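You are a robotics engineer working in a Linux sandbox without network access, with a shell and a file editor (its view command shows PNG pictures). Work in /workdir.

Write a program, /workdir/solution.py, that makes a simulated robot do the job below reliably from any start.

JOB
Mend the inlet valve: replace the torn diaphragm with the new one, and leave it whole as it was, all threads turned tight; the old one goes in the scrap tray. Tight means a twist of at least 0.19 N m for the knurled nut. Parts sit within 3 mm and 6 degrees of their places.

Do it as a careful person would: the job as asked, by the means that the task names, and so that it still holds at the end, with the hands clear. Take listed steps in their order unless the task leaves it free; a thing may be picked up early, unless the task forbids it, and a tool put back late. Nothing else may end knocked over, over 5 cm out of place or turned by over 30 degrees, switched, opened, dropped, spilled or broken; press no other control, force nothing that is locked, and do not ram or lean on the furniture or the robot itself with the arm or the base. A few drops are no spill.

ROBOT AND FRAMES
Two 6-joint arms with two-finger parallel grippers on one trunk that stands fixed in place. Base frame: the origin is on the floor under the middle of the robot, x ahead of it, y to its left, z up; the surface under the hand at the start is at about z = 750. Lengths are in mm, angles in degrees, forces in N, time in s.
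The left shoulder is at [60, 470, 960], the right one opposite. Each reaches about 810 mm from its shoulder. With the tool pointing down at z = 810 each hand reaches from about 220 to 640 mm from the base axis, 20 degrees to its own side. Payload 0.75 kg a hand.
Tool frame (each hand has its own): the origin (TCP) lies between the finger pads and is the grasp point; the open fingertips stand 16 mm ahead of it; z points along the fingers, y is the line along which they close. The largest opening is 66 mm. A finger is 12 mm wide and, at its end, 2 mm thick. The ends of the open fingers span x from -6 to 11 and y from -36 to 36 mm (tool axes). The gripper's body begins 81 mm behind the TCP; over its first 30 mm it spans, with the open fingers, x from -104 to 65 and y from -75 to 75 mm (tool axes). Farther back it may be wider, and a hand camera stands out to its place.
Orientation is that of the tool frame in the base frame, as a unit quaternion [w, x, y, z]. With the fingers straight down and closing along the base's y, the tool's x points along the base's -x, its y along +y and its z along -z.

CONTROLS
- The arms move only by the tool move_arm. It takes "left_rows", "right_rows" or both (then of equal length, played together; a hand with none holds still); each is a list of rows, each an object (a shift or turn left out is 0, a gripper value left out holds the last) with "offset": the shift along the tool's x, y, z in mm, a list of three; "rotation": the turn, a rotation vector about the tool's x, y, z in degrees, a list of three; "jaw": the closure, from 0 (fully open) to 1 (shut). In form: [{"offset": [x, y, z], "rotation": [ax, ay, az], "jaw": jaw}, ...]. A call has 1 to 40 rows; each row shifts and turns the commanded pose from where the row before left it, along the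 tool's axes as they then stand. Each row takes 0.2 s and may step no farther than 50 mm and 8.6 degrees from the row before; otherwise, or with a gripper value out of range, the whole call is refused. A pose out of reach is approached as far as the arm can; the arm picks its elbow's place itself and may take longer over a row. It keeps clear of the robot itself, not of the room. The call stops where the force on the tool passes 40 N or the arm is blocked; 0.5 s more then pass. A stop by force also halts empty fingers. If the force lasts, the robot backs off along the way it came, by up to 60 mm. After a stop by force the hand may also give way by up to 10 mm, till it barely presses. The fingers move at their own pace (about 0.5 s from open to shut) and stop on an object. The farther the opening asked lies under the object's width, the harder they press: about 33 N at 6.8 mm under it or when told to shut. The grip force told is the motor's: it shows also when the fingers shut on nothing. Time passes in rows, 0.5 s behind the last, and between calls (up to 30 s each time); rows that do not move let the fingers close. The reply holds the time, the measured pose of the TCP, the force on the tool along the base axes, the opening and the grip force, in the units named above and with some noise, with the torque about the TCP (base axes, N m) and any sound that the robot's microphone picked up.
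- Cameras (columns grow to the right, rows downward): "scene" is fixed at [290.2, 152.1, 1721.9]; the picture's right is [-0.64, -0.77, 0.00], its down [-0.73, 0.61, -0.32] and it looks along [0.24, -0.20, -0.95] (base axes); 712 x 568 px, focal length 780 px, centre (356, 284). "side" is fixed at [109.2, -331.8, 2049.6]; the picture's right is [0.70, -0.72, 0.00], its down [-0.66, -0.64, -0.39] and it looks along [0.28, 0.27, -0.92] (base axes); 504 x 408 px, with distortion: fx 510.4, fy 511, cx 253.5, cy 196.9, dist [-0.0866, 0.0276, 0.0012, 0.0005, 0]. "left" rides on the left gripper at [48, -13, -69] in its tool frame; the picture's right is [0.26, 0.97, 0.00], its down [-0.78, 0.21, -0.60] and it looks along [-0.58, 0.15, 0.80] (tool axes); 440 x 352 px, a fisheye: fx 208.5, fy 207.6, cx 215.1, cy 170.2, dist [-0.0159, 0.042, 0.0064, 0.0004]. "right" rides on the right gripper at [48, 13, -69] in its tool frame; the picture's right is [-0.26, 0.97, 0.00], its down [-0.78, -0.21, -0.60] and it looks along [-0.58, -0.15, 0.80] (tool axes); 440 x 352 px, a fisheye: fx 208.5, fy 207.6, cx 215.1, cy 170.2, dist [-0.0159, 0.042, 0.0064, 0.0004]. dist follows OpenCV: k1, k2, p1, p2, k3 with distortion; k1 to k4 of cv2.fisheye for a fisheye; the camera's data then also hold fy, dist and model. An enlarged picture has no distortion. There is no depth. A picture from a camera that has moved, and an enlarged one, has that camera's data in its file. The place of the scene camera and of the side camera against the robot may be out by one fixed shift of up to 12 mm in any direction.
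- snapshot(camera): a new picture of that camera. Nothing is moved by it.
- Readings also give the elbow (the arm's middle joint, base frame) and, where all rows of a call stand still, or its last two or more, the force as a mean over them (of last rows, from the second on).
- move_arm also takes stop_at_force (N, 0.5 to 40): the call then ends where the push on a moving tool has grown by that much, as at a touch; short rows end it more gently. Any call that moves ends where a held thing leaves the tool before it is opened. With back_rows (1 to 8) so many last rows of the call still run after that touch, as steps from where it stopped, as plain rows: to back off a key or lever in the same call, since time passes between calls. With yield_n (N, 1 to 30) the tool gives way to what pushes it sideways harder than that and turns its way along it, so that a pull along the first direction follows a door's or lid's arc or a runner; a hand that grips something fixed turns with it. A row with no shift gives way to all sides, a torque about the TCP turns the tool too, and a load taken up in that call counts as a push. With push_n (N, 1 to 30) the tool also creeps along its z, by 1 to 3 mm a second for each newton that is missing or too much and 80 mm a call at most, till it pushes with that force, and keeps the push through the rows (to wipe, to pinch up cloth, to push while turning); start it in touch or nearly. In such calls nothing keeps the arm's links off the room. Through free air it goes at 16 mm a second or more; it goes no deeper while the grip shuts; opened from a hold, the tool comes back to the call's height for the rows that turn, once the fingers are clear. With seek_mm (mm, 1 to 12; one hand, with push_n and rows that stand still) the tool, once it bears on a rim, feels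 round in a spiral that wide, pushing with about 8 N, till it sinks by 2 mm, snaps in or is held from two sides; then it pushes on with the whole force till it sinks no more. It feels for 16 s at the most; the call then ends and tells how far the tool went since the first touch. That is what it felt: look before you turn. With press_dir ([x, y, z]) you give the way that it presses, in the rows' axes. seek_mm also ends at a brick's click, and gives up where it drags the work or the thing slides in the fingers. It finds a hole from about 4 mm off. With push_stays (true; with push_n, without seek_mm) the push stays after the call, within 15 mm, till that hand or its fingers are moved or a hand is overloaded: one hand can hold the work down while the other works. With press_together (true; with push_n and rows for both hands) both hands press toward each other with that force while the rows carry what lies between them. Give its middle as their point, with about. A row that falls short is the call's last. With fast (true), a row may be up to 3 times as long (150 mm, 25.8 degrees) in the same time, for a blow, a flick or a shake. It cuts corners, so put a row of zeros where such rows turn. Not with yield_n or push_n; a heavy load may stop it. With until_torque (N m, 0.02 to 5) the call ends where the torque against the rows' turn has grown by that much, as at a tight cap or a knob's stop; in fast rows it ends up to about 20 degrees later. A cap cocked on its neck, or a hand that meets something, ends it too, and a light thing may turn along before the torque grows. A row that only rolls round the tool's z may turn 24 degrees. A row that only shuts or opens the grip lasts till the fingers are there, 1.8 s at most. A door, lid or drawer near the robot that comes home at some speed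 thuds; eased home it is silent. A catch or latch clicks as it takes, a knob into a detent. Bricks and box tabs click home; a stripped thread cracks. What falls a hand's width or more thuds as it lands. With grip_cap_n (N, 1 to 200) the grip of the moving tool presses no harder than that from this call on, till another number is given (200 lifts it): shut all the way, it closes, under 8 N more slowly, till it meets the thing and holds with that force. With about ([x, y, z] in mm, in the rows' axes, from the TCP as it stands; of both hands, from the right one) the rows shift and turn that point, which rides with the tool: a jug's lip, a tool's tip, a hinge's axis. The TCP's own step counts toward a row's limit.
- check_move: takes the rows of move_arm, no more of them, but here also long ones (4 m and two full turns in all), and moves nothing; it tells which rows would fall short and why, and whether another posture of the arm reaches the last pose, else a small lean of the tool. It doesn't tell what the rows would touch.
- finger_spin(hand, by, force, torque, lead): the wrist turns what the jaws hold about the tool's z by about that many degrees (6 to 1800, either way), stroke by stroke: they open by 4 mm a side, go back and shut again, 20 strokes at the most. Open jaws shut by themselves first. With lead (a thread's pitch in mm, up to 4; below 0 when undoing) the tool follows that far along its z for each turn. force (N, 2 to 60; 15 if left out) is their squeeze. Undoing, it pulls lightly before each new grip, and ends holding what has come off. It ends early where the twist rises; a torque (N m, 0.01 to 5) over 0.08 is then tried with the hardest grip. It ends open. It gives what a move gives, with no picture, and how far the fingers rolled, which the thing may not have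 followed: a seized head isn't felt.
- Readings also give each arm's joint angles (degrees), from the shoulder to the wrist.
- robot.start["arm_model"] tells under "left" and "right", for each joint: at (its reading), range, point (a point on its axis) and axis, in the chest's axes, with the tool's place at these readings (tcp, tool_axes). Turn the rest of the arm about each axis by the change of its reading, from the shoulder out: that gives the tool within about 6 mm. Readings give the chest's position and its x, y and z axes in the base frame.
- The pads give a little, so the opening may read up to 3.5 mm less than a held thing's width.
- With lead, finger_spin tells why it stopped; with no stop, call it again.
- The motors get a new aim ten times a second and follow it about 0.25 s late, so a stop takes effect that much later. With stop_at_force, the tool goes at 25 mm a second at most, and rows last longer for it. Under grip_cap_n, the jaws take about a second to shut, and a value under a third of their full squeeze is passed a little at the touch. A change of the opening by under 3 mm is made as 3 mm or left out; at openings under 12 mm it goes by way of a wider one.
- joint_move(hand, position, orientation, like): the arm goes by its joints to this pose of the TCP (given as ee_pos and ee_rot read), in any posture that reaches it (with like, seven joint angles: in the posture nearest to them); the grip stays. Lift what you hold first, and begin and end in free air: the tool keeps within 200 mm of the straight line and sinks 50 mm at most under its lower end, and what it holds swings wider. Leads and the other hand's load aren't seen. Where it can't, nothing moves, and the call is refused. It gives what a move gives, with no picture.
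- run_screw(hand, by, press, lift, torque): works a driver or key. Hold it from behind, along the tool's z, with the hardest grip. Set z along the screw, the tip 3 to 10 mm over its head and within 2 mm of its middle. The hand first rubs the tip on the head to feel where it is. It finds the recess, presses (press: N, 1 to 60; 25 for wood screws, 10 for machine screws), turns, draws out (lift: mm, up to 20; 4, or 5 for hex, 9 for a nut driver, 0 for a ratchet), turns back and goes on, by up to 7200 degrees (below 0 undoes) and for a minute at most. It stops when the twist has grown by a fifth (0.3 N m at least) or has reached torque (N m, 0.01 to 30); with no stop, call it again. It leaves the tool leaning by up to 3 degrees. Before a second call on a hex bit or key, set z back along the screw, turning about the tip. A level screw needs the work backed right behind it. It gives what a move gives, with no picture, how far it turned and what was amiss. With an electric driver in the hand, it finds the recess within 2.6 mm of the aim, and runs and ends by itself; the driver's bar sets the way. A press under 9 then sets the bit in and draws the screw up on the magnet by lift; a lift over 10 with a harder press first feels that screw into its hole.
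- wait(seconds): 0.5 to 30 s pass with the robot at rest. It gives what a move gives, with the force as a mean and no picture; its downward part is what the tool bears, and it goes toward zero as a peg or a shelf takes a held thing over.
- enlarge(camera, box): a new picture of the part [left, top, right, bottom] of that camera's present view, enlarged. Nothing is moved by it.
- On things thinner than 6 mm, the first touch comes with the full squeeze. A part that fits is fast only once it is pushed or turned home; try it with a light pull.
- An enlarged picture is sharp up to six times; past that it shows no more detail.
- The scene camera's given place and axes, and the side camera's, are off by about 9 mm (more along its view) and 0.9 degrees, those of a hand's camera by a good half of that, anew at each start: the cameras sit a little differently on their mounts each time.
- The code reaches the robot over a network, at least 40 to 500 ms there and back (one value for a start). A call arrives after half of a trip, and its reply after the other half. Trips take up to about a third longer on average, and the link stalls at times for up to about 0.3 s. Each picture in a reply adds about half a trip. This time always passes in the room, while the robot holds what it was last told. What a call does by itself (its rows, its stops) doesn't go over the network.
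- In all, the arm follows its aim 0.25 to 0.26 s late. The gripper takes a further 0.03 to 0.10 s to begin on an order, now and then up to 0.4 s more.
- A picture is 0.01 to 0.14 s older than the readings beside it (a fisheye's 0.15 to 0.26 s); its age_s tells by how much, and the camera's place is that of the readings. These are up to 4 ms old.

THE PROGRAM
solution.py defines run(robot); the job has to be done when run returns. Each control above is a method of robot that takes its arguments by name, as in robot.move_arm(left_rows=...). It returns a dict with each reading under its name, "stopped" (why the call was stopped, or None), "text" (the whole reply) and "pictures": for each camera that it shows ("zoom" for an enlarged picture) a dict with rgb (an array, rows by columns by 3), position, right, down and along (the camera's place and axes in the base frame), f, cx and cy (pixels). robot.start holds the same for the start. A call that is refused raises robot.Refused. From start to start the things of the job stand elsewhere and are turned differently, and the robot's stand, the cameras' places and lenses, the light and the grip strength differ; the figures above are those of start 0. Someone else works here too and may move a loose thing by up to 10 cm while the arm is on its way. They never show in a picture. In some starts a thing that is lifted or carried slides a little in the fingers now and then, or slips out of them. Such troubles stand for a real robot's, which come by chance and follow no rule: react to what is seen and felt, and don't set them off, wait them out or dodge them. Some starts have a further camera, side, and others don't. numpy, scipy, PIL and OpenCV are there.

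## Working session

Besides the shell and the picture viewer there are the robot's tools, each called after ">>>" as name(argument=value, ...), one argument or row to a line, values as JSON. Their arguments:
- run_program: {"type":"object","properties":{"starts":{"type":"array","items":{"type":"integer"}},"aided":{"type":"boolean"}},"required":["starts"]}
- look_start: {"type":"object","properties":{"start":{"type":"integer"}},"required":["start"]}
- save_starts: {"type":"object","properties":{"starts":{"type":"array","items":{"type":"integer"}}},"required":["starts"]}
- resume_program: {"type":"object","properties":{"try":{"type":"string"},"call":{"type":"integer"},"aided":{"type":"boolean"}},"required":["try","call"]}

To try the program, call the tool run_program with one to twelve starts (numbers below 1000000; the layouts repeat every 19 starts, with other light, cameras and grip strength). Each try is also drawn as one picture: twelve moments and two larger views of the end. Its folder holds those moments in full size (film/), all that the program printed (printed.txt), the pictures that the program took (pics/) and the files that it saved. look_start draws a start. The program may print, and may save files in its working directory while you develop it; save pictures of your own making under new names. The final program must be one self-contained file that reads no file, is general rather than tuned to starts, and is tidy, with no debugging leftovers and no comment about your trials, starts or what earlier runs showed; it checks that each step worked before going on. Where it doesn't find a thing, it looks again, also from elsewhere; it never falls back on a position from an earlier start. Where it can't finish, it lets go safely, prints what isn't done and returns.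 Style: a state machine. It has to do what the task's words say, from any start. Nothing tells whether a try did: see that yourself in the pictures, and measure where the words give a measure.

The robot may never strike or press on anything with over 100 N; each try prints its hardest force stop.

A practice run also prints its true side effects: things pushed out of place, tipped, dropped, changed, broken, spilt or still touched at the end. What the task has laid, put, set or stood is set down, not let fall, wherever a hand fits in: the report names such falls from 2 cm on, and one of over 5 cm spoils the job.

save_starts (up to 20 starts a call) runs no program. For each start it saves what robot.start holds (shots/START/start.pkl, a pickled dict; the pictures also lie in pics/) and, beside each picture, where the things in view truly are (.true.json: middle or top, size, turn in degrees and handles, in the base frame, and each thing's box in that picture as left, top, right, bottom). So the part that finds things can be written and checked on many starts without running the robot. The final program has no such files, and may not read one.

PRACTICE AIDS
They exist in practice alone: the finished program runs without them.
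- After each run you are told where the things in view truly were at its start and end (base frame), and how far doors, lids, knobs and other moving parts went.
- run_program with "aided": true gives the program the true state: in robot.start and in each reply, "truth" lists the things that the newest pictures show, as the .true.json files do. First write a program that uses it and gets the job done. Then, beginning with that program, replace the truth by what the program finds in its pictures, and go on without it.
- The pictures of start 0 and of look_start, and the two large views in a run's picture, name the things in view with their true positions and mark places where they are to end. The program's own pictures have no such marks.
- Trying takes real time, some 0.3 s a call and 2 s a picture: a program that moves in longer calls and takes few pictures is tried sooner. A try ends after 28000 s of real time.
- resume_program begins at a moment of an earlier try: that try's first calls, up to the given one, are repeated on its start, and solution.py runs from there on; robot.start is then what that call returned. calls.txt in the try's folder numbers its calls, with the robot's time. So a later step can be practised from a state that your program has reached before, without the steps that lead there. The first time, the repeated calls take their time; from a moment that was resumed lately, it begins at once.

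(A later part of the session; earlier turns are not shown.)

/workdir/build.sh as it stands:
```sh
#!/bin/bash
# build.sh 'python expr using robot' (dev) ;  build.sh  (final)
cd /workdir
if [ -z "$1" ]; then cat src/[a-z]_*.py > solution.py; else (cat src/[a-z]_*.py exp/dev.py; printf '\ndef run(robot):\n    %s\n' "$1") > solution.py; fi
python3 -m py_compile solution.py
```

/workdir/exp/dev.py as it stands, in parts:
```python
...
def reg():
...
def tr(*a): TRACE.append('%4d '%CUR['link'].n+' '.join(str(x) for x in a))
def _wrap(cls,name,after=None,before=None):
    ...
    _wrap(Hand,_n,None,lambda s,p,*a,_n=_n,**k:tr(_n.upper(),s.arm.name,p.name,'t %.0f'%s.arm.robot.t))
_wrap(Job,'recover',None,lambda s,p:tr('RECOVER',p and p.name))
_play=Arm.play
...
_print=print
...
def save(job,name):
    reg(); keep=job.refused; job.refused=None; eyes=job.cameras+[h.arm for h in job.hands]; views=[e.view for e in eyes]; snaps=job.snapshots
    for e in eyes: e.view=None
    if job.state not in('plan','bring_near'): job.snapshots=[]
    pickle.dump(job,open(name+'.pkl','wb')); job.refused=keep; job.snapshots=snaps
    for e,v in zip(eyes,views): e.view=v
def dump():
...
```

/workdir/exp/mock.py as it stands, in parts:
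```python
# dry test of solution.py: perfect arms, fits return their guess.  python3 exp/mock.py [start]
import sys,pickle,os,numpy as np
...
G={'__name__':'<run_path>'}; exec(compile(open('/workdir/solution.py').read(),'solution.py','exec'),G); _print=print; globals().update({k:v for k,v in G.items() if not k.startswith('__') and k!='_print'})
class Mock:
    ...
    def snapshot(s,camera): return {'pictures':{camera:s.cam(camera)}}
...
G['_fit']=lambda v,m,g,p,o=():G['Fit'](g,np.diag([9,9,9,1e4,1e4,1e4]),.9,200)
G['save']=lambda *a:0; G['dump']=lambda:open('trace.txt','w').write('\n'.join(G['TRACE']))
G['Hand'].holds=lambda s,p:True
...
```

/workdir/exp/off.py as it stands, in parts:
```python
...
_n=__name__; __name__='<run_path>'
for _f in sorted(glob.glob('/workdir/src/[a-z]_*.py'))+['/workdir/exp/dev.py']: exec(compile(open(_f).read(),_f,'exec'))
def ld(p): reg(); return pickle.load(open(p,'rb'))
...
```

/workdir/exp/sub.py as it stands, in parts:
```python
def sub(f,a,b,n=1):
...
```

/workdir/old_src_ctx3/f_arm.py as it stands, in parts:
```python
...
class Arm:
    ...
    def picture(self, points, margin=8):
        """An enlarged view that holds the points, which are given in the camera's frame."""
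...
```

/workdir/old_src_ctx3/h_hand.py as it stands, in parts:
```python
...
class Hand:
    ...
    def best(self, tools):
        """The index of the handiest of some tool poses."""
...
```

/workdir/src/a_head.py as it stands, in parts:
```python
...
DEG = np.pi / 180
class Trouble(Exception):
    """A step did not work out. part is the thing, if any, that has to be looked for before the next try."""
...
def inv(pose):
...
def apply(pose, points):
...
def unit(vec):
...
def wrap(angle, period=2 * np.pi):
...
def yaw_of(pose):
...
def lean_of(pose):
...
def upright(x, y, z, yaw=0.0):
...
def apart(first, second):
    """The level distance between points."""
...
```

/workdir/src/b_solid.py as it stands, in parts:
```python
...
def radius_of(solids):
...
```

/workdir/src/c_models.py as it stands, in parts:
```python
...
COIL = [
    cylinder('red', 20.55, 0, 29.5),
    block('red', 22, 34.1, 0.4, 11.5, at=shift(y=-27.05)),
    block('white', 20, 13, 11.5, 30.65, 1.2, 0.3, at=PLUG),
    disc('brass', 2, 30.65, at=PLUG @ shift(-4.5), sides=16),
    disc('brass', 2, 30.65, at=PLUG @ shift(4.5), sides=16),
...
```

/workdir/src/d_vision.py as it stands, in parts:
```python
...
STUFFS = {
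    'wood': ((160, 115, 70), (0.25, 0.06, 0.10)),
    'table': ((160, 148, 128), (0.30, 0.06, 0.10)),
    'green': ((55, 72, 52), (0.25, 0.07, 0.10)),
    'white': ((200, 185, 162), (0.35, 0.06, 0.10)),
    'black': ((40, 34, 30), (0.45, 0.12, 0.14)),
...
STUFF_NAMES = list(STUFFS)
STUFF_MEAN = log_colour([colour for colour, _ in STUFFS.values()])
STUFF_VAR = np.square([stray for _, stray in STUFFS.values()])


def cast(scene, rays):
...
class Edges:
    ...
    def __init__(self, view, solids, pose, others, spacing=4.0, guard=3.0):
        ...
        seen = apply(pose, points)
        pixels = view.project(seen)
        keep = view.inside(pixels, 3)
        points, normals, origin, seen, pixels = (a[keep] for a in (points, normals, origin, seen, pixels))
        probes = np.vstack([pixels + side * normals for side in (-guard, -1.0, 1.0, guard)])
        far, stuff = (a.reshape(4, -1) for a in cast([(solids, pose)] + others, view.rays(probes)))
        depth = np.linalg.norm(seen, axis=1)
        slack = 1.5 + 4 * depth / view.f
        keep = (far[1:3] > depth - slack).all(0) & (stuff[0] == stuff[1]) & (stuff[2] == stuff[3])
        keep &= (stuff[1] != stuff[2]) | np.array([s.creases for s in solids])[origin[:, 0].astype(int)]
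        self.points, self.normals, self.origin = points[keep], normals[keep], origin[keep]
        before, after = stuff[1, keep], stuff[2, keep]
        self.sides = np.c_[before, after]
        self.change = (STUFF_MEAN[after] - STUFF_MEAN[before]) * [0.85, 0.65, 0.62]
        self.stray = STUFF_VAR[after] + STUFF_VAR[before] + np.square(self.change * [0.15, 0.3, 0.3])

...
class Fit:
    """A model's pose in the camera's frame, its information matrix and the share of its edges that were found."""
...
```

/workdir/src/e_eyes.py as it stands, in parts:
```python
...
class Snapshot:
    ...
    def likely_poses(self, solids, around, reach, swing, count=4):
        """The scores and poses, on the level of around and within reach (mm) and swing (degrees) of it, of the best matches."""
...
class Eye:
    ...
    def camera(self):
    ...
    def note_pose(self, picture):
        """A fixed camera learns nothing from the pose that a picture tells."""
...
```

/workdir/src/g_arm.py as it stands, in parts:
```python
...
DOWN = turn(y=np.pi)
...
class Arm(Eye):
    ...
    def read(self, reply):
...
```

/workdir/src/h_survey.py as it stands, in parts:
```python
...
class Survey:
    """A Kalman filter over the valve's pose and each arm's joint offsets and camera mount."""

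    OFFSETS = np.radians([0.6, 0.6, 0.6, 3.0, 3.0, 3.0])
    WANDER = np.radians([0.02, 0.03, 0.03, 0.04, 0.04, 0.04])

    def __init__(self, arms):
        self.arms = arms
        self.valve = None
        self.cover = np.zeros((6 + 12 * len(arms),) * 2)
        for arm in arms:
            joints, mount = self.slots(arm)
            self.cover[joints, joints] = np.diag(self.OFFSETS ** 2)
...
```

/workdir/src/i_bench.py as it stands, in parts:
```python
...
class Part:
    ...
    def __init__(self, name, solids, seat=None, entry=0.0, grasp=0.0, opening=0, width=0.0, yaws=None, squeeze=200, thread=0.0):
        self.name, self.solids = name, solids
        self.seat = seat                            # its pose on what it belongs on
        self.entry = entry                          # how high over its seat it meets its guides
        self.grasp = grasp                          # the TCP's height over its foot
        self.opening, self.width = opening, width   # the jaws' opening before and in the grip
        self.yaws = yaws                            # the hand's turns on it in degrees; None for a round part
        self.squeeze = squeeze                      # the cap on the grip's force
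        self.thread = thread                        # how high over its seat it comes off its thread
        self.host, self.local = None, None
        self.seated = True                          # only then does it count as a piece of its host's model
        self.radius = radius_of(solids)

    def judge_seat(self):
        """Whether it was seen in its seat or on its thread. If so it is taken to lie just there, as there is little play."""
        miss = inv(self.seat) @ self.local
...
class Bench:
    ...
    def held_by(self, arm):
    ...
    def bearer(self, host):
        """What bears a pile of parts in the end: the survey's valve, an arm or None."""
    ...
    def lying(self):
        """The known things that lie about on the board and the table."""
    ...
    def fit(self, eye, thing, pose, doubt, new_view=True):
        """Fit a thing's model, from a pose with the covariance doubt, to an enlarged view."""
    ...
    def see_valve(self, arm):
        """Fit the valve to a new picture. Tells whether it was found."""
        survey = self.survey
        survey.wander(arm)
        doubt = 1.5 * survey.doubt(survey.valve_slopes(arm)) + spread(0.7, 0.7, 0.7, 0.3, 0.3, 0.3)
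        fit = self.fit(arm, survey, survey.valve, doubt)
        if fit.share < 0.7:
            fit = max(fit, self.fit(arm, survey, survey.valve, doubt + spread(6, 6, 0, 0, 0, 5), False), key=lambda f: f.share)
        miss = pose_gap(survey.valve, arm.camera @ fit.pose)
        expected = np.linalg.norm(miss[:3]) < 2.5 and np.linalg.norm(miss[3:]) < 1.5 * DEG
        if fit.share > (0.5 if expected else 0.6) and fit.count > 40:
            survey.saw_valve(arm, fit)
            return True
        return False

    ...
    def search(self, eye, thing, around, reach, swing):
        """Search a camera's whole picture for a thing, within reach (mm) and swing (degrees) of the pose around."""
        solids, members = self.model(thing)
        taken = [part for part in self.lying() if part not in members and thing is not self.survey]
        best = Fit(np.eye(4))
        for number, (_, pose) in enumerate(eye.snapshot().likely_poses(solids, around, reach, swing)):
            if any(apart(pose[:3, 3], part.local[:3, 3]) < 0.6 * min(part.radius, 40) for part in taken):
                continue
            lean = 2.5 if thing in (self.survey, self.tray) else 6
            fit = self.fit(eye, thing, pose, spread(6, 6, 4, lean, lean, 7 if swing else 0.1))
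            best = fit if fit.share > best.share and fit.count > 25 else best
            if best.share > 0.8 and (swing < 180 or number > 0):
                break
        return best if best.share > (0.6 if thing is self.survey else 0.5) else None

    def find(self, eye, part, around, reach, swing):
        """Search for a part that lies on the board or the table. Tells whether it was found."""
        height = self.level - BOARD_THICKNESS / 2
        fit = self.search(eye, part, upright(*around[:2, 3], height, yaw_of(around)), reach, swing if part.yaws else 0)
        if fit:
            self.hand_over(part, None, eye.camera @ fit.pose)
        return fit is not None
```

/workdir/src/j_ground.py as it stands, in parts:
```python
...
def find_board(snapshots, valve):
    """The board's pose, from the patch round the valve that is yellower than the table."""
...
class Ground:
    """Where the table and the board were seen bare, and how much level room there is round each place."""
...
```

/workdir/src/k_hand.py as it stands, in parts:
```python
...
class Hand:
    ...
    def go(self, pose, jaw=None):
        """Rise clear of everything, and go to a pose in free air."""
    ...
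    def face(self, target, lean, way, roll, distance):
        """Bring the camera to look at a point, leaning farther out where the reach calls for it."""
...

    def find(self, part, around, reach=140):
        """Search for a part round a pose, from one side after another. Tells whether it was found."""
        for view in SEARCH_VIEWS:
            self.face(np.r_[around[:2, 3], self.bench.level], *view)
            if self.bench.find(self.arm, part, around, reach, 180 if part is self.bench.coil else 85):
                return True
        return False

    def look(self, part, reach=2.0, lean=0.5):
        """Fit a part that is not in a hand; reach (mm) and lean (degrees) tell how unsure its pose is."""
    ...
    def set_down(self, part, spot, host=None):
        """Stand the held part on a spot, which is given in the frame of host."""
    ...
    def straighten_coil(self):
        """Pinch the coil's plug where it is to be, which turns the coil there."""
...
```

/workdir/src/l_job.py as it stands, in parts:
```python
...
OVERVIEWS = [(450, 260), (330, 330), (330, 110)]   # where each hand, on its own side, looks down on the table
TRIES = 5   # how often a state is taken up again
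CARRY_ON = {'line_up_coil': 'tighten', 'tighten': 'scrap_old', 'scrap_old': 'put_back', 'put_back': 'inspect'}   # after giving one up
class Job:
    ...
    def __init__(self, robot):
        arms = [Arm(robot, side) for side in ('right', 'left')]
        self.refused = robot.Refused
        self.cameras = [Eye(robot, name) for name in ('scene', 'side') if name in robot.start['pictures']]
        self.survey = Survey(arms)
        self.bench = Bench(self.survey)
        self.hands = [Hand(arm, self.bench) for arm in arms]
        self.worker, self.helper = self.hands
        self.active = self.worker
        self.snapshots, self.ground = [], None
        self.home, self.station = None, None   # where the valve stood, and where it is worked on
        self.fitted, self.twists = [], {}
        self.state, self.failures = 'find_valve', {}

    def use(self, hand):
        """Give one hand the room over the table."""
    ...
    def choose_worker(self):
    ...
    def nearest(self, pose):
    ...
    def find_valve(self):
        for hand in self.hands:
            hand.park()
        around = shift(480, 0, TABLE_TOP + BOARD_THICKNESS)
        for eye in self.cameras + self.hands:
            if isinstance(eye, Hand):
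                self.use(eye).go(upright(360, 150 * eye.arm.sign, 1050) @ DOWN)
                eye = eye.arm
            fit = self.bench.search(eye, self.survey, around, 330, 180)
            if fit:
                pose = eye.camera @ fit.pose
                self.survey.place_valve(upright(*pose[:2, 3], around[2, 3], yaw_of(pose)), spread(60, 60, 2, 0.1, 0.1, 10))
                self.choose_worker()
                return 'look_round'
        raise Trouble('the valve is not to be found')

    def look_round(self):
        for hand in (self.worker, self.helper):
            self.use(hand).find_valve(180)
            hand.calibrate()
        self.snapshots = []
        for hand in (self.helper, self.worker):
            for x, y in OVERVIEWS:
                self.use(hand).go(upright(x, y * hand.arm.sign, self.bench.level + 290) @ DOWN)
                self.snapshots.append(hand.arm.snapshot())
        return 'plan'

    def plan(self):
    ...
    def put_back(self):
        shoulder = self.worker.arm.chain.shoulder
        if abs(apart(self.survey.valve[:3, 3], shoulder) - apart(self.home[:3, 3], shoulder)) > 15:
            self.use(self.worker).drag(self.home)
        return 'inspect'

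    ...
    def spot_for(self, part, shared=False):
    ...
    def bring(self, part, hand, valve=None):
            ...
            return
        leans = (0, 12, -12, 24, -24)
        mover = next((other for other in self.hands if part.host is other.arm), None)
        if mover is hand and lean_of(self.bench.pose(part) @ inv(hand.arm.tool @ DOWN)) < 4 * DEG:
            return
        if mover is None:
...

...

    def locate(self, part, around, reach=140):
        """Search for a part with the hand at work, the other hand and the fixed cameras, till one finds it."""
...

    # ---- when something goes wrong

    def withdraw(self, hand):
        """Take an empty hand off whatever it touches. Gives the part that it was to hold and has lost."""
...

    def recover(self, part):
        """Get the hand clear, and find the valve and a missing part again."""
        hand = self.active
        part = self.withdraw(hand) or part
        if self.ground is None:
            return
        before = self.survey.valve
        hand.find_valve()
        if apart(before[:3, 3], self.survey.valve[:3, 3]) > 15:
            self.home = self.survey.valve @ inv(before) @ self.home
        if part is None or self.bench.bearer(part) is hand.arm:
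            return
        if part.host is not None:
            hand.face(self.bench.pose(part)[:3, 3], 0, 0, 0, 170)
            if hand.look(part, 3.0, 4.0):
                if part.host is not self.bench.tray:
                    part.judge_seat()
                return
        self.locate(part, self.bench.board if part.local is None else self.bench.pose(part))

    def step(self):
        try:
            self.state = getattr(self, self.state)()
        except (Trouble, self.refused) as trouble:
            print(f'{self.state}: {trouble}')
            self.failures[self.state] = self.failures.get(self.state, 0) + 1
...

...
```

View /tmp/o.png

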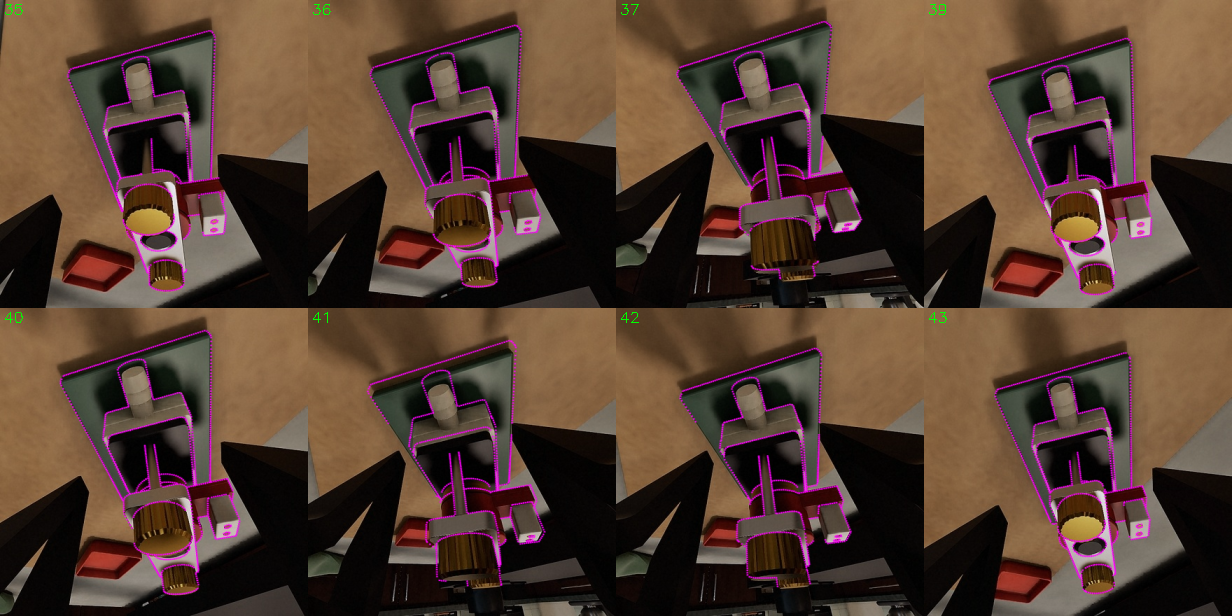

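```bash
cd /workdir && cat > exp/lg.py <<'E'
import sys
exec(open('/workdir/exp/off.py').read())
run,a,b=sys.argv[1],int(sys.argv[2]),int(sys.argv[3])
L=ld(f'/workdir/runs/{run}/log.pkl'); prev=None
f=lambda v:' '.join('%5.2f'%x for x in np.degrees(v))
for nm,q0,a0,q,aim,F,M,n,known,call in L:
    if a<=call<=b: _print(call,'n%2d'%n,'k%d'%known,'drift',f((q0-prev)[:3]),'| went',f((q-q0)[:3]),'| lead',f((aim-q)[:5]),'e%d'%np.degrees(q[2]))
    prev=q
E
python3 -W ignore exp/lg.py 040_start2 130 172; echo; python3 -W ignore exp/lg.py 040_start11 295 324;echo; python3 -W ignore exp/lg.py 040_start11 351 361
```

```text
130 n 2 k0 drift  0.00  0.00  0.00 | went  0.01  0.04 -0.04 | lead -0.01 -0.77 -1.06 -0.05  0.27 e41
131 n 1 k0 drift  0.00  0.00  0.00 | went  0.00 -0.02 -0.01 | lead -0.02 -0.75 -1.05 -0.05  0.23 e41
132 n 5 k0 drift  0.00  0.00  0.00 | went  0.30 -2.60 -2.07 | lead  0.23 -1.05 -0.85  0.04  0.40 e39
133 n 4 k0 drift  0.00  0.00  0.00 | went  0.92 -2.13 -9.52 | lead  0.09 -1.39 -0.27  0.11  0.07 e29
135 n 1 k0 drift  0.08  0.02 -0.09 | went  0.13 -5.04  6.90 | lead  0.06 -1.27  0.11 -0.04 -0.28 e36
137 n27 k1 drift -0.00 -0.11  0.72 | went -19.55  4.43 -7.00 | lead -0.19 -0.66 -0.55  0.23 -0.01 e30
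138 n 3 k1 drift  0.00  0.00  0.00 | went  0.42 -0.78  7.57 | lead -0.17 -2.27 -0.20  0.27 -0.12 e37
139 n 1 k1 drift  0.00  0.00  0.00 | went -0.29 -0.40 -0.09 | lead -0.19 -2.27 -0.32  0.31 -0.02 e37
141 n 6 k1 drift -0.07 -0.00 -0.06 | went  0.97  3.42 -1.00 | lead  0.11 -0.12 -1.33  0.03  0.39 e36
142 n 1 k1 drift  0.00  0.00  0.00 | went -0.04  0.57 -0.43 | lead  0.09 -0.07 -1.52  0.40  0.33 e36
143 n 1 k1 drift  0.00  0.00  0.00 | went  0.08  0.53 -1.14 | lead  0.07 -0.45 -0.68  0.41  0.01 e35
145 n 5 k1 drift -0.05  0.12 -0.10 | went  0.46  4.82 -3.19 | lead  0.32 -0.28 -1.09 -0.08  0.32 e31
146 n 1 k1 drift  0.00  0.00  0.00 | went  0.21  0.39 -0.68 | lead  0.17 -0.57 -0.56  0.07 -0.12 e31
148 n 2 k1 drift -0.03  0.01 -0.01 | went  0.55 -0.12  5.14 | lead  0.02 -2.19  0.07  0.21 -0.23 e36
149 n 1 k1 drift  0.00  0.00  0.00 | went -0.03 -0.04  0.07 | lead  0.06 -2.16 -0.00  0.27 -0.00 e36
150 n 3 k1 drift  0.00  0.00  0.00 | went  0.07 -0.26  0.51 | lead  1.03 -1.51 -0.46  0.13  1.46 e37
151 n 1 k1 drift  0.00  0.00  0.00 | went -0.02 -0.07  0.11 | lead  1.11 -1.80  0.12  0.07  1.01 e37
152 n 1 k1 drift  0.00  0.00  0.00 | went  0.01 -0.05  0.10 | lead  1.20 -1.97  0.41  0.15  1.23 e37
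153 n 1 k0 drift  0.00  0.00  0.00 | went -0.07 -0.17  0.38 | lead  0.00  0.00  0.00  0.00  0.00 e37
154 n 3 k0 drift  0.00  0.00  0.00 | went -0.05  0.01  0.01 | lead  0.05 -1.41 -0.31  0.13  0.10 e37
155 n 1 k0 drift  0.00  0.00  0.00 | went  0.05 -0.00  0.00 | lead  0.00 -1.41 -0.31  0.13  0.10 e37
156 n 5 k0 drift  0.00  0.00  0.00 | went -0.57 -2.06 -3.52 | lead -0.30 -1.37 -0.17 -0.16  0.13 e34
157 n 4 k0 drift  0.00  0.00  0.00 | went -1.64 -5.50 -3.01 | lead -0.19 -1.45 -0.21  0.17  0.16 e31
159 n 1 k0 drift -0.03 -0.02 -0.03 | went  0.09 -5.60  7.14 | lead -0.29 -1.19  0.28  0.40 -0.05 e38
161 n 4 k1 drift -0.10 -0.05  0.74 | went -0.50  0.34  0.16 | lead -0.21 -0.26 -0.62  0.02  0.28 e39
162 n 4 k1 drift  0.00  0.00  0.00 | went -0.03  4.44 -2.48 | lead  0.27 -0.31 -1.00 -0.06  0.27 e36
163 n 1 k1 drift  0.00  0.00  0.00 | went  0.32  0.28 -1.02 | lead -0.02 -0.99 -0.25  0.05 -0.07 e35
164 n 1 k1 drift  0.00  0.00  0.00 | went -0.04  0.02  0.59 | lead -0.27 -2.22  0.21  0.10 -0.26 e36
166 n 6 k1 drift -0.07  0.02 -0.04 | went  1.31  4.84 -3.24 | lead  0.12 -0.15 -1.32  0.05  0.38 e32
167 n 1 k1 drift  0.00  0.00  0.00 | went -0.06  0.56 -1.04 | lead  0.11 -0.45 -0.94  0.08 -0.09 e31
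169 n 3 k1 drift -0.06  0.02 -0.02 | went  0.66  0.01  6.06 | lead  0.04 -2.33  0.18  0.25 -0.36 e37
171 n 6 k1 drift -0.02  0.09  0.04 | went  1.16  1.59  1.56 | lead  0.19 -0.00 -0.83  0.19  0.23 e39
172 n 1 k1 drift  0.00  0.00  0.00 | went -0.01  0.11 -0.22 | lead  0.20 -0.11 -0.60  0.16  0.28 e39

297 n43 k1 drift -0.02 -0.01 -0.22 | went -0.19  1.87 -3.38 | lead -0.14 -0.95 -0.35  0.06 -0.24 e32
299 n 2 k1 drift  0.07 -0.03 -0.01 | went  0.30 -1.35  6.55 | lead  0.09 -2.71  0.84  0.21 -0.68 e38
300 n 3 k1 drift  0.00  0.00  0.00 | went -0.15 -0.11  3.84 | lead -0.07 -2.68  0.35  0.10 -0.18 e42
301 n 1 k1 drift  0.00  0.00  0.00 | went -0.05 -0.08 -0.19 | lead  0.26 -2.23 -0.48  0.04  0.05 e42
302 n 1 k1 drift  0.00  0.00  0.00 | went  0.03  0.03 -0.42 | lead  0.26 -2.26 -0.13  0.06 -0.03 e41
303 n 1 k1 drift  0.00  0.00  0.00 | went  0.02  0.02  0.46 | lead  0.26 -2.28  0.39  0.04  0.10 e42
304 n 1 k1 drift  0.00  0.00  0.00 | went  0.10 -0.01  0.33 | lead  0.17 -2.28  0.06 -0.07  0.11 e42
305 n13 k1 drift  0.00  0.00  0.00 | went  0.37 -0.25  0.30 | lead -0.20 -2.03 -0.24 -0.06 -0.51 e43
306 n 1 k1 drift  0.00  0.00  0.00 | went -0.01 -0.14  0.28 | lead  0.05 -1.74 -0.21  0.02  0.05 e43
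307 n 1 k1 drift  0.00  0.00  0.00 | went  0.01 -0.07  1.04 | lead  0.04 -1.67 -1.24  0.10  0.54 e44
308 n 2 k1 drift  0.00  0.00  0.00 | went -0.00 -0.19 -0.90 | lead  0.04 -2.64 -0.24  0.03 -0.47 e43
309 n 2 k1 drift  0.00  0.00  0.00 | went  0.03 -0.54 -7.71 | lead  0.01 -1.75  0.20  0.01 -0.38 e35
312 n42 k1 drift -0.00  0.05 -0.11 | went -0.41  1.28 -1.70 | lead -0.15 -1.06  0.77  0.11 -0.95 e33
314 n 2 k1 drift  0.07 -0.04  0.11 | went  0.55 -2.48  9.43 | lead  0.02 -1.88 -0.48  0.13 -0.29 e43
315 n 2 k1 drift  0.00  0.00  0.00 | went -0.11 -0.10  0.16 | lead -0.21  0.25 -1.89  0.10  0.51 e43
316 n 3 k1 drift  0.00  0.00  0.00 | went -0.02  1.49  0.69 | lead -0.21 -0.24 -0.40  0.07 -0.07 e44
317 n 3 k1 drift  0.00  0.00  0.00 | went  0.02  0.29 -0.46 | lead -0.25 -2.33  0.31  0.04 -0.36 e43
318 n 1 k1 drift  0.00  0.00  0.00 | went -0.11 -0.19  0.10 | lead -0.16 -2.65  0.80  0.06 -0.71 e43
319 n 1 k1 drift  0.00  0.00  0.00 | went -0.04 -0.67  0.87 | lead -0.03 -2.33  0.39 -0.00 -0.73 e44
320 n 2 k1 drift  0.00  0.00  0.00 | went  0.07 -0.02  0.42 | lead  0.16 -0.39 -1.11 -0.10  0.18 e45
321 n 1 k1 drift  0.00  0.00  0.00 | went  0.02  0.04 -0.07 | lead  0.14 -0.43 -1.04 -0.07  0.19 e45
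322 n13 k1 drift  0.00  0.00  0.00 | went  0.12  0.04 -0.23 | lead  0.02 -0.47 -0.81  0.13 -0.12 e44
323 n 1 k1 drift  0.00  0.00  0.00 | went -0.00 -0.30  0.56 | lead  0.00 -1.03 -0.95  0.03  0.31 e45
324 n 1 k1 drift  0.00  0.00  0.00 | went  0.00 -0.04  0.08 | lead  0.00 -0.99 -1.03  0.03  0.18 e45

351 n 1 k1 drift  0.00  0.00  0.00 | went  0.03 -0.19  0.40 | lead -0.03 -0.92 -0.82  0.04  0.17 e44
352 n 1 k1 drift  0.00  0.00  0.00 | went  0.03 -0.05  0.06 | lead -0.05 -0.87 -0.88  0.08 -0.10 e44
353 n 3 k1 drift  0.00  0.00  0.00 | went -0.00 -0.06 -0.76 | lead -0.05 -1.95 -0.84  0.02 -0.05 e43
354 n13 k1 drift  0.00  0.00  0.00 | went  0.01 -0.10 -0.51 | lead -0.06 -1.85 -0.33  0.11 -0.06 e43
356 n 4 k1 drift  0.07  0.03 -0.00 | went -0.11  0.51  0.77 | lead -0.27 -0.04 -0.32 -0.02 -0.10 e43
357 n 1 k1 drift  0.00  0.00  0.00 | went -0.02  0.10  0.23 | lead -0.28  0.10 -0.71 -0.19  0.35 e44
358 n 1 k1 drift  0.00  0.00  0.00 | went -0.09  0.30  0.09 | lead -0.20 -0.04 -1.17 -0.14  0.50 e44
359 n 3 k1 drift  0.00  0.00  0.00 | went -0.02  0.01 -0.76 | lead -0.08 -1.83 -0.68  0.09  0.02 e43
360 n 1 k1 drift  0.00  0.00  0.00 | went  0.02 -0.16  0.84 | lead  0.21 -1.75 -0.74  0.25  0.22 e44
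361 n 1 k1 drift  0.00  0.00  0.00 | went  0.07 -0.12 -1.47 | lead  0.03 -1.16  0.02  0.28 -0.48 e42
```

```bash
cd /workdir && cat > exp/resid.py <<'E'
import sys
exec(open('/workdir/exp/off.py').read())
for run in sys.argv[1:]:
    S=ld(f'/workdir/runs/{run}/shots.pkl'); job=ld(sorted(glob.glob(f'/workdir/runs/{run}/s0*.pkl'))[-1]); sh=job.worker.arm.chain.shoulder
    R=[]
    for i,s in enumerate(S):
        b=[t for t in s['truth'] or [] if 'body' in t['name']]
        if s['tag']=='valve' and b and s['call']>100 and s['fit'].share>.7 and s['fit'].count>150:
            p=s['cam']@s['fit'].pose; d=apply(p,[0,0,57])[:2]-b[0]['centre'][:2]; o=unit((p[:3,3]-sh)[:2]); R.append((s['call'],d@o,d@[-o[1],o[0]]))
    R=np.array(R); R[:,1:]-=np.median(R[:,1:],0)
    _print(run,len(R),'rms rad/tan',R[:,1:].std(0).round(2),'outliers',' '.join('@%d:%.1f'%(c,t) for c,r,t in R if abs(t)>2))
E
python3 -W ignore exp/resid.py 039_start{1,3,5,8,9,16} 040_start{2,7,10,11,12,14}
```

```text
039_start1 55 rms rad/tan [1.12 0.57] outliers 
039_start3 47 rms rad/tan [0.53 0.58] outliers 
039_start5 55 rms rad/tan [1.18 0.54] outliers 
039_start8 63 rms rad/tan [0.75 0.87] outliers @705:-2.2 @809:-2.0
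039_start9 67 rms rad/tan [0.95 1.16] outliers @119:2.6 @808:2.5 @825:3.0 @844:2.3 @856:2.6 @896:2.4 @900:4.0
039_start16 74 rms rad/tan [0.63 0.5 ] outliers 
040_start2 72 rms rad/tan [0.82 1.39] outliers @144:-2.7 @147:-5.3 @158:-6.2 @165:-2.3 @168:-6.0
040_start7 61 rms rad/tan [1.06 0.72] outliers @164:2.2
040_start10 32 rms rad/tan [0.92 1.25] outliers @254:2.4 @282:3.2 @291:2.5
040_start11 52 rms rad/tan [0.97 0.76] outliers 
040_start12 61 rms rad/tan [1.08 0.62] outliers 
040_start14 67 rms rad/tan [0.98 1.2 ] outliers @282:-2.5 @309:-2.2 @543:2.6 @754:2.0 @765:2.6 @783:2.3 @791:3.0 @799:2.8
```

```bash
cd /workdir && cat > exp/resid2.py <<'E'
import sys
exec(open('/workdir/exp/off.py').read())
run,a,b_=sys.argv[1],int(sys.argv[2]),int(sys.argv[3])
S=ld(f'/workdir/runs/{run}/shots.pkl'); L=ld(f'/workdir/runs/{run}/log.pkl'); job=ld(sorted(glob.glob(f'/workdir/runs/{run}/s0*.pkl'))[-1]); arm=job.worker.arm; sh=arm.chain.shoulder
for i,s in enumerate(S):
    b=[t for t in s['truth'] or [] if 'body' in t['name']]
    if s['tag']=='valve' and b and a<=s['call']<=b_ and s['fit'].share>.7:
        l=[l for l in L if l[0]==arm.name and l[-1]<=s['call']][-1]
        arm.angles=l[3].copy(); arm.note_pose(s['pic'])
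        p=arm.camera@s['fit'].pose; d=apply(p,[0,0,57])[:2]-b[0]['centre'][:2]; o=unit((p[:3,3]-sh)[:2])
        _print(s['call'],'rad %.1f tan %.1f'%(d@o,d@[-o[1],o[0]]),'yaw %.1f'%wrap(yaw_of(p)/DEG-b[0]['yaw'],360),'tilt %.1f'%(p[:2,2]@[-o[1],o[0]]/DEG),'waist went %.2f lead %.2f'%((l[3]-l[1])[0]/DEG,(l[4]-l[3])[0]/DEG),'q',(arm.angles/DEG).round().astype(int))
E
python3 -W ignore exp/resid2.py 040_start2 105 215; python3 -W ignore exp/resid2.py 040_start14 735 850
```

```text
110 rad 13.8 tan -8.6 yaw -0.0 tilt 0.2 waist went -0.38 lead -0.09 q [ 53  53  36 -10  89  99]
114 rad 13.0 tan -8.6 yaw -0.1 tilt 0.1 waist went 0.01 lead 0.20 q [ 53  56  40 -11  84  99]
118 rad 13.5 tan -8.9 yaw -0.1 tilt 0.0 waist went 0.12 lead 0.10 q [ 53  62  34 -10  87  98]
134 rad 13.5 tan -9.8 yaw 0.3 tilt 0.1 waist went 0.92 lead 0.09 q [ 54  55  30 -10  95 102]
140 rad 12.9 tan -9.8 yaw 0.3 tilt 0.0 waist went -0.29 lead -0.19 q [  34   53   38   13   89 -100]
144 rad 12.5 tan -12.3 yaw -0.1 tilt -0.0 waist went 0.08 lead 0.07 q [ 35  58  35  13  90 -98]
147 rad 10.4 tan -14.9 yaw -0.3 tilt 0.1 waist went 0.21 lead 0.17 q [ 36  63  31  13  92 -97]
158 rad 10.4 tan -15.9 yaw -1.2 tilt 0.0 waist went -1.64 lead -0.19 q [ 34  55  31  14  96 -98]
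165 rad 11.8 tan -11.9 yaw -0.7 tilt -0.0 waist went -0.04 lead -0.27 q [ 34  54  36  13  93 -98]
168 rad 10.4 tan -15.5 yaw -1.2 tilt -0.0 waist went -0.06 lead 0.11 q [ 35  60  32  13  95 -96]
170 rad 11.6 tan -9.2 yaw -0.1 tilt -0.2 waist went 0.66 lead 0.04 q [ 36  60  38  13  88 -97]
189 rad 13.4 tan -8.3 yaw 0.6 tilt 0.1 waist went -1.71 lead -0.08 q [  34   49   45   13   91 -101]
193 rad 13.9 tan -8.1 yaw 0.6 tilt 0.1 waist went 15.46 lead 0.20 q [ 49  48  40  -2  95 160]
202 rad 13.2 tan -8.0 yaw 0.4 tilt 0.0 waist went -0.01 lead 0.01 q [ 49  50  45  -2  90 160]
210 rad 13.2 tan -8.1 yaw -0.4 tilt 0.0 waist went -0.01 lead 0.00 q [ 49  49  45  -2  90 160]
752 rad 7.6 tan 3.5 yaw 0.2 tilt 0.4 waist went -0.01 lead 0.04 q [  39   31   72   -5   79 -160]
754 rad 7.6 tan 3.5 yaw 0.1 tilt 0.5 waist went 0.39 lead -0.00 q [  40   31   75   -5   75 -158]
765 rad 7.6 tan 3.9 yaw 0.9 tilt 0.5 waist went -0.03 lead -0.02 q [  40   31   77   -5   73 -160]
774 rad 7.3 tan 3.0 yaw 0.9 tilt 0.6 waist went 0.00 lead -0.02 q [  40   32   76   -5   73 -160]
783 rad 7.3 tan 3.2 yaw 0.9 tilt 0.4 waist went -0.03 lead 0.05 q [  40   32   75   -5   74 -160]
791 rad 7.4 tan 3.9 yaw 1.7 tilt 0.3 waist went 0.01 lead 0.04 q [  40   31   77   -5   73 -160]
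799 rad 8.5 tan 3.9 yaw 1.7 tilt 0.2 waist went 0.04 lead -0.01 q [  40   32   76   -5   73 -160]
812 rad 8.3 tan 2.7 yaw 0.4 tilt 0.4 waist went 3.31 lead 0.25 q [43 34 67 -4 81 -2]
816 rad 8.2 tan 3.0 yaw 0.5 tilt 0.4 waist went -3.28 lead 0.02 q [  40   30   73   -5   78 -160]
836 rad 9.1 tan 2.3 yaw 0.5 tilt 0.3 waist went 2.24 lead 0.20 q [ 42  51  36  -5  95 -49]
```

```bash
cd /workdir && cat > /tmp/fix3.py <<'E'
exec(open('/workdir/exp/sub.py').read())
K='src/k_hand.py'; J='src/l_job.py'; B='src/i_bench.py'; V='src/d_vision.py'
sub(V,'''STUFF_VAR = np.square([stray for _, stray in STUFFS.values()])
''','''STUFF_VAR = np.square([stray for _, stray in STUFFS.values()])
IS_GROUND = np.isin(STUFF_NAMES, ['wood', 'table', 'tray'])   # these hide nothing, even of a model that is guessed too low
''')
sub(V,"keep = (far[1:3] > depth - slack).all(0) &","keep = ((far > depth - slack) | IS_GROUND[stuff])[1:3].all(0) &")
sub(B,'''        if fit.share > (0.5 if expected else 0.6) and fit.count > 40:
''','''        if fit.share > (0.35 if expected else 0.6) and fit.count > (30 if expected else 50):
''')
sub(B,'''"""Fit the valve to a new picture. Tells whether it was found."""''','''"""Fit the valve to a new picture. Tells whether it was found; glare may blot out much of it."""''')
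sub(B,'''        best = Fit(np.eye(4))
''','''        best, fewest = Fit(np.eye(4)), 100 if thing is self.survey else 45
''')
sub(B,"fit.share > best.share and fit.count > 25 else best","fit.share > best.share and fit.count > fewest else best")
sub('src/h_survey.py',"WANDER = np.radians([0.02,","WANDER = np.radians([0.05,")
sub(J,"lean_of(self.bench.pose(part) @ inv(hand.arm.tool @ DOWN)) < 4 * DEG","lean_of(inv(hand.arm.tool @ DOWN) @ self.bench.pose(part)) < 4 * DEG")
sub(J,"TRIES = 5 ","TRIES = 7 ")
sub(J,"apart(self.home[:3, 3], shoulder)) > 15:","apart(self.home[:3, 3], shoulder)) > 25:")
sub(J,'''        self.snapshots = []
        for hand in (self.helper, self.worker):
            for x, y in OVERVIEWS:
                self.use(hand).go(upright(x, y * hand.arm.sign, self.bench.level + 290) @ DOWN)
                self.snapshots.append(hand.arm.snapshot())
        return 'plan'
''','''        return 'plan'
''')
sub(J,'''        self.choose_worker()
        bench.board = find_board(self.snapshots, self.survey.valve)
        for part in (bench.tray, bench.new):
            matches = [match for snapshot in self.snapshots
                       for match in snapshot.likely_poses(part.solids, bench.board, 380, 20 if part.yaws else 0, 1)]
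            around = max(matches, key=lambda match: match[0], default=(0, bench.board))[1]
            self.use(self.nearest(around))
            self.locate(part, around)
        self.ground = Ground(bench, self.snapshots)
''','''        snapshots = self.overview()
        self.choose_worker()
        bench.board = find_board(snapshots, self.survey.valve)
        for part in (bench.tray, bench.new):
            self.locate(part, snapshots)
        self.ground = Ground(bench, snapshots)
''')
sub(J,"        self.snapshots, self.ground = [], None\n","        self.ground = None\n")
a=open('/workdir/'+J).read()
i=a.index("    def locate(self"); j=a.index("    # ---- when something goes wrong")
a=a[:i]+'''    def overview(self):
        """Pictures of the whole table, taken by both hands."""
        snapshots = []
        for hand in sorted(self.hands, key=lambda hand: hand is not self.active):
            for x, y in OVERVIEWS:
                self.use(hand).go(upright(x, y * hand.arm.sign, self.bench.level + 290) @ DOWN)
                snapshots.append(hand.arm.snapshot())
        return snapshots

    def locate(self, part, snapshots):
        """Take a close look at the places where some pictures show something like a part, the likeliest first."""
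        matches = [match for snapshot in snapshots for match in snapshot.likely_poses(part.solids, self.bench.board, 420, part.swing, 2)]
        places = [other.local[:3, 3] for other in self.bench.lying() if other is not part] + [self.survey.valve[:3, 3]]
        looks = 0
        for _, pose in sorted(matches, key=lambda match: -match[0]):
            if looks < 3 and apart(places, pose[:3, 3]).min() > 30:
                if self.use(self.nearest(pose)).find(part, pose):
                    return
                places.append(pose[:3, 3])
                looks += 1
        raise Trouble(f'the {part.name} is not to be found', part)

'''+a[j:]
i=a.index("    def recover(self"); j=a.index("    def step(self")
a=a[:i]+'''    def recover(self, part):
        """Get the hand clear and its view free, and find the valve and a missing part again."""
        bench, hand = self.bench, self.active
        part = self.withdraw(hand) or part
        if self.ground is None:
            return
        load = bench.held_by(hand.arm)
        if load in bench.upper + [bench.new]:
            hand.set_down(load, self.spot_for(load, hand is self.helper))
        before = self.survey.valve
        hand.find_valve()
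        if apart(before[:3, 3], self.survey.valve[:3, 3]) > 15:
            self.home = self.survey.valve @ inv(before) @ self.home
        if part is None or bench.bearer(part) is hand.arm:
            return
        if part.host is not None:
            hand.face(bench.pose(part)[:3, 3], 0, 0, 0, 170)
            if hand.look(part, 3.0, 4.0):
                if part.host is not bench.tray:
                    part.judge_seat()
                return
        if not hand.find(part, bench.pose(part)):
            self.locate(part, self.overview())

'''+a[j:]
open('/workdir/'+J,'w').write(a)
sub(K,'''    def find(self, part, around, reach=140):''','''    def find(self, part, around):''')
sub(K,"self.bench.find(self.arm, part, around, reach, 180 if part is self.bench.coil else 85)","self.bench.find(self.arm, part, around)")
sub(B,"def find(self, eye, part, around, reach, swing):","def find(self, eye, part, around):")
sub(B,"yaw_of(around)), reach, swing if part.yaws else 0)","yaw_of(around)), 140, part.swing)")
sub(B,'''        self.radius = radius_of(solids)

    def judge''','''        self.radius = radius_of(solids)
        self.swing = 180 if solids is COIL else 85 if yaws else 0   # the turns that tell its poses apart

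    def judge''')
D='exp/dev.py'
sub(D,"; snaps=job.snapshots","")
sub(D,"    if job.state not in('plan','bring_near'): job.snapshots=[]\n","")
sub(D,"; job.snapshots=snaps","")
sub(D,"_wrap(Job,'recover'","def _ov(s,r): reg(); pickle.dump(r,open('overview%d.pkl'%CUR['link'].n,'wb'))\n_wrap(Job,'overview',lambda s,r:_ov(s,r))\n_wrap(Job,'recover'")
sub('exp/mock.py',"G['save']=lambda *a:0;","G['save']=G['_ov']=lambda *a:0;")
E
python3 /tmp/fix3.py && ./build.sh "drive(begin(robot))" && python3 -W ignore exp/mock.py 11 && cat > exp/loc.py <<'E'
import sys,time
exec(open('/workdir/exp/off.py').read())
for run in sys.argv[1:]:
    job=ld(glob.glob(f'/workdir/runs/{run}/s0*_bring_near.pkl')[0]); b=job.bench
    for part in (b.tray,b.new):
        t=time.time(); M=sorted([m for s in job.snapshots for m in s.likely_poses(part.solids,b.board,420,85 if part.yaws else 0,2)],key=lambda m:-m[0])
        _print(run,part.name[:5],'%.0fs'%(time.time()-t),' '.join('%.2f:%d'%(s,apart(p[:3,3],part.local[:3,3])) for s,p in M[:7]))
E
python3 -W ignore exp/loc.py 040_start{2,7,10,11} 039_start16
```

```text
The valve is mended, and the torn diaphragm lies in the scrap tray. @782
twists [0.35, 0.35]
mock 11 t 1121 calls 782
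040_start2 scrap 4s 0.82:5 0.75:10 0.75:5 0.72:5 0.56:16 0.56:2 0.53:5
040_start2 new d 3s 0.77:0 0.69:5 0.64:2 0.47:201 0.44:204 0.42:204 0.42:236
040_start7 scrap 4s 0.82:6 0.79:6 0.74:9 0.74:1 0.59:5 0.56:13 0.55:8
040_start7 new d 3s 0.73:2 0.71:3 0.65:4 0.60:3 0.43:206 0.39:308 0.39:299
040_start10 scrap 4s 0.82:8 0.77:3 0.74:8 0.68:3 0.54:7 0.53:3 0.53:3
040_start10 new d 3s 0.75:7 0.73:3 0.68:3 0.68:3 0.49:285 0.45:237 0.44:241
040_start11 scrap 4s 0.69:7 0.68:7 0.66:6 0.58:8 0.57:6 0.54:10 0.47:13
040_start11 new d 2s 0.76:3 0.73:3 0.66:4 0.66:3 0.42:271 0.40:168 0.35:158
039_start16 scrap 4s 0.78:2 0.76:2 0.74:8 0.71:5 0.55:11 0.53:8 0.53:10
039_start16 new d 3s 0.76:4 0.75:2 0.75:1 0.73:4 0.73:4 0.45:2 0.42:115
```

```bash
cd /workdir && cat >> exp/dev.py <<'E'
def force_coil(job):
    _wrap(Job,'line_up_coil',None,lambda s:0 if s.failures.get(s.state) else (tr('FORCED'),s.use(s.worker).straighten_coil())); return job
E
./build.sh "drive(force_coil(begin(robot)))" && python3 -W ignore exp/mock.py 6
```

```text
The valve is mended, and the torn diaphragm lies in the scrap tray. @750
twists [0.35, 0.35]
mock 6 t 1099 calls 750
```

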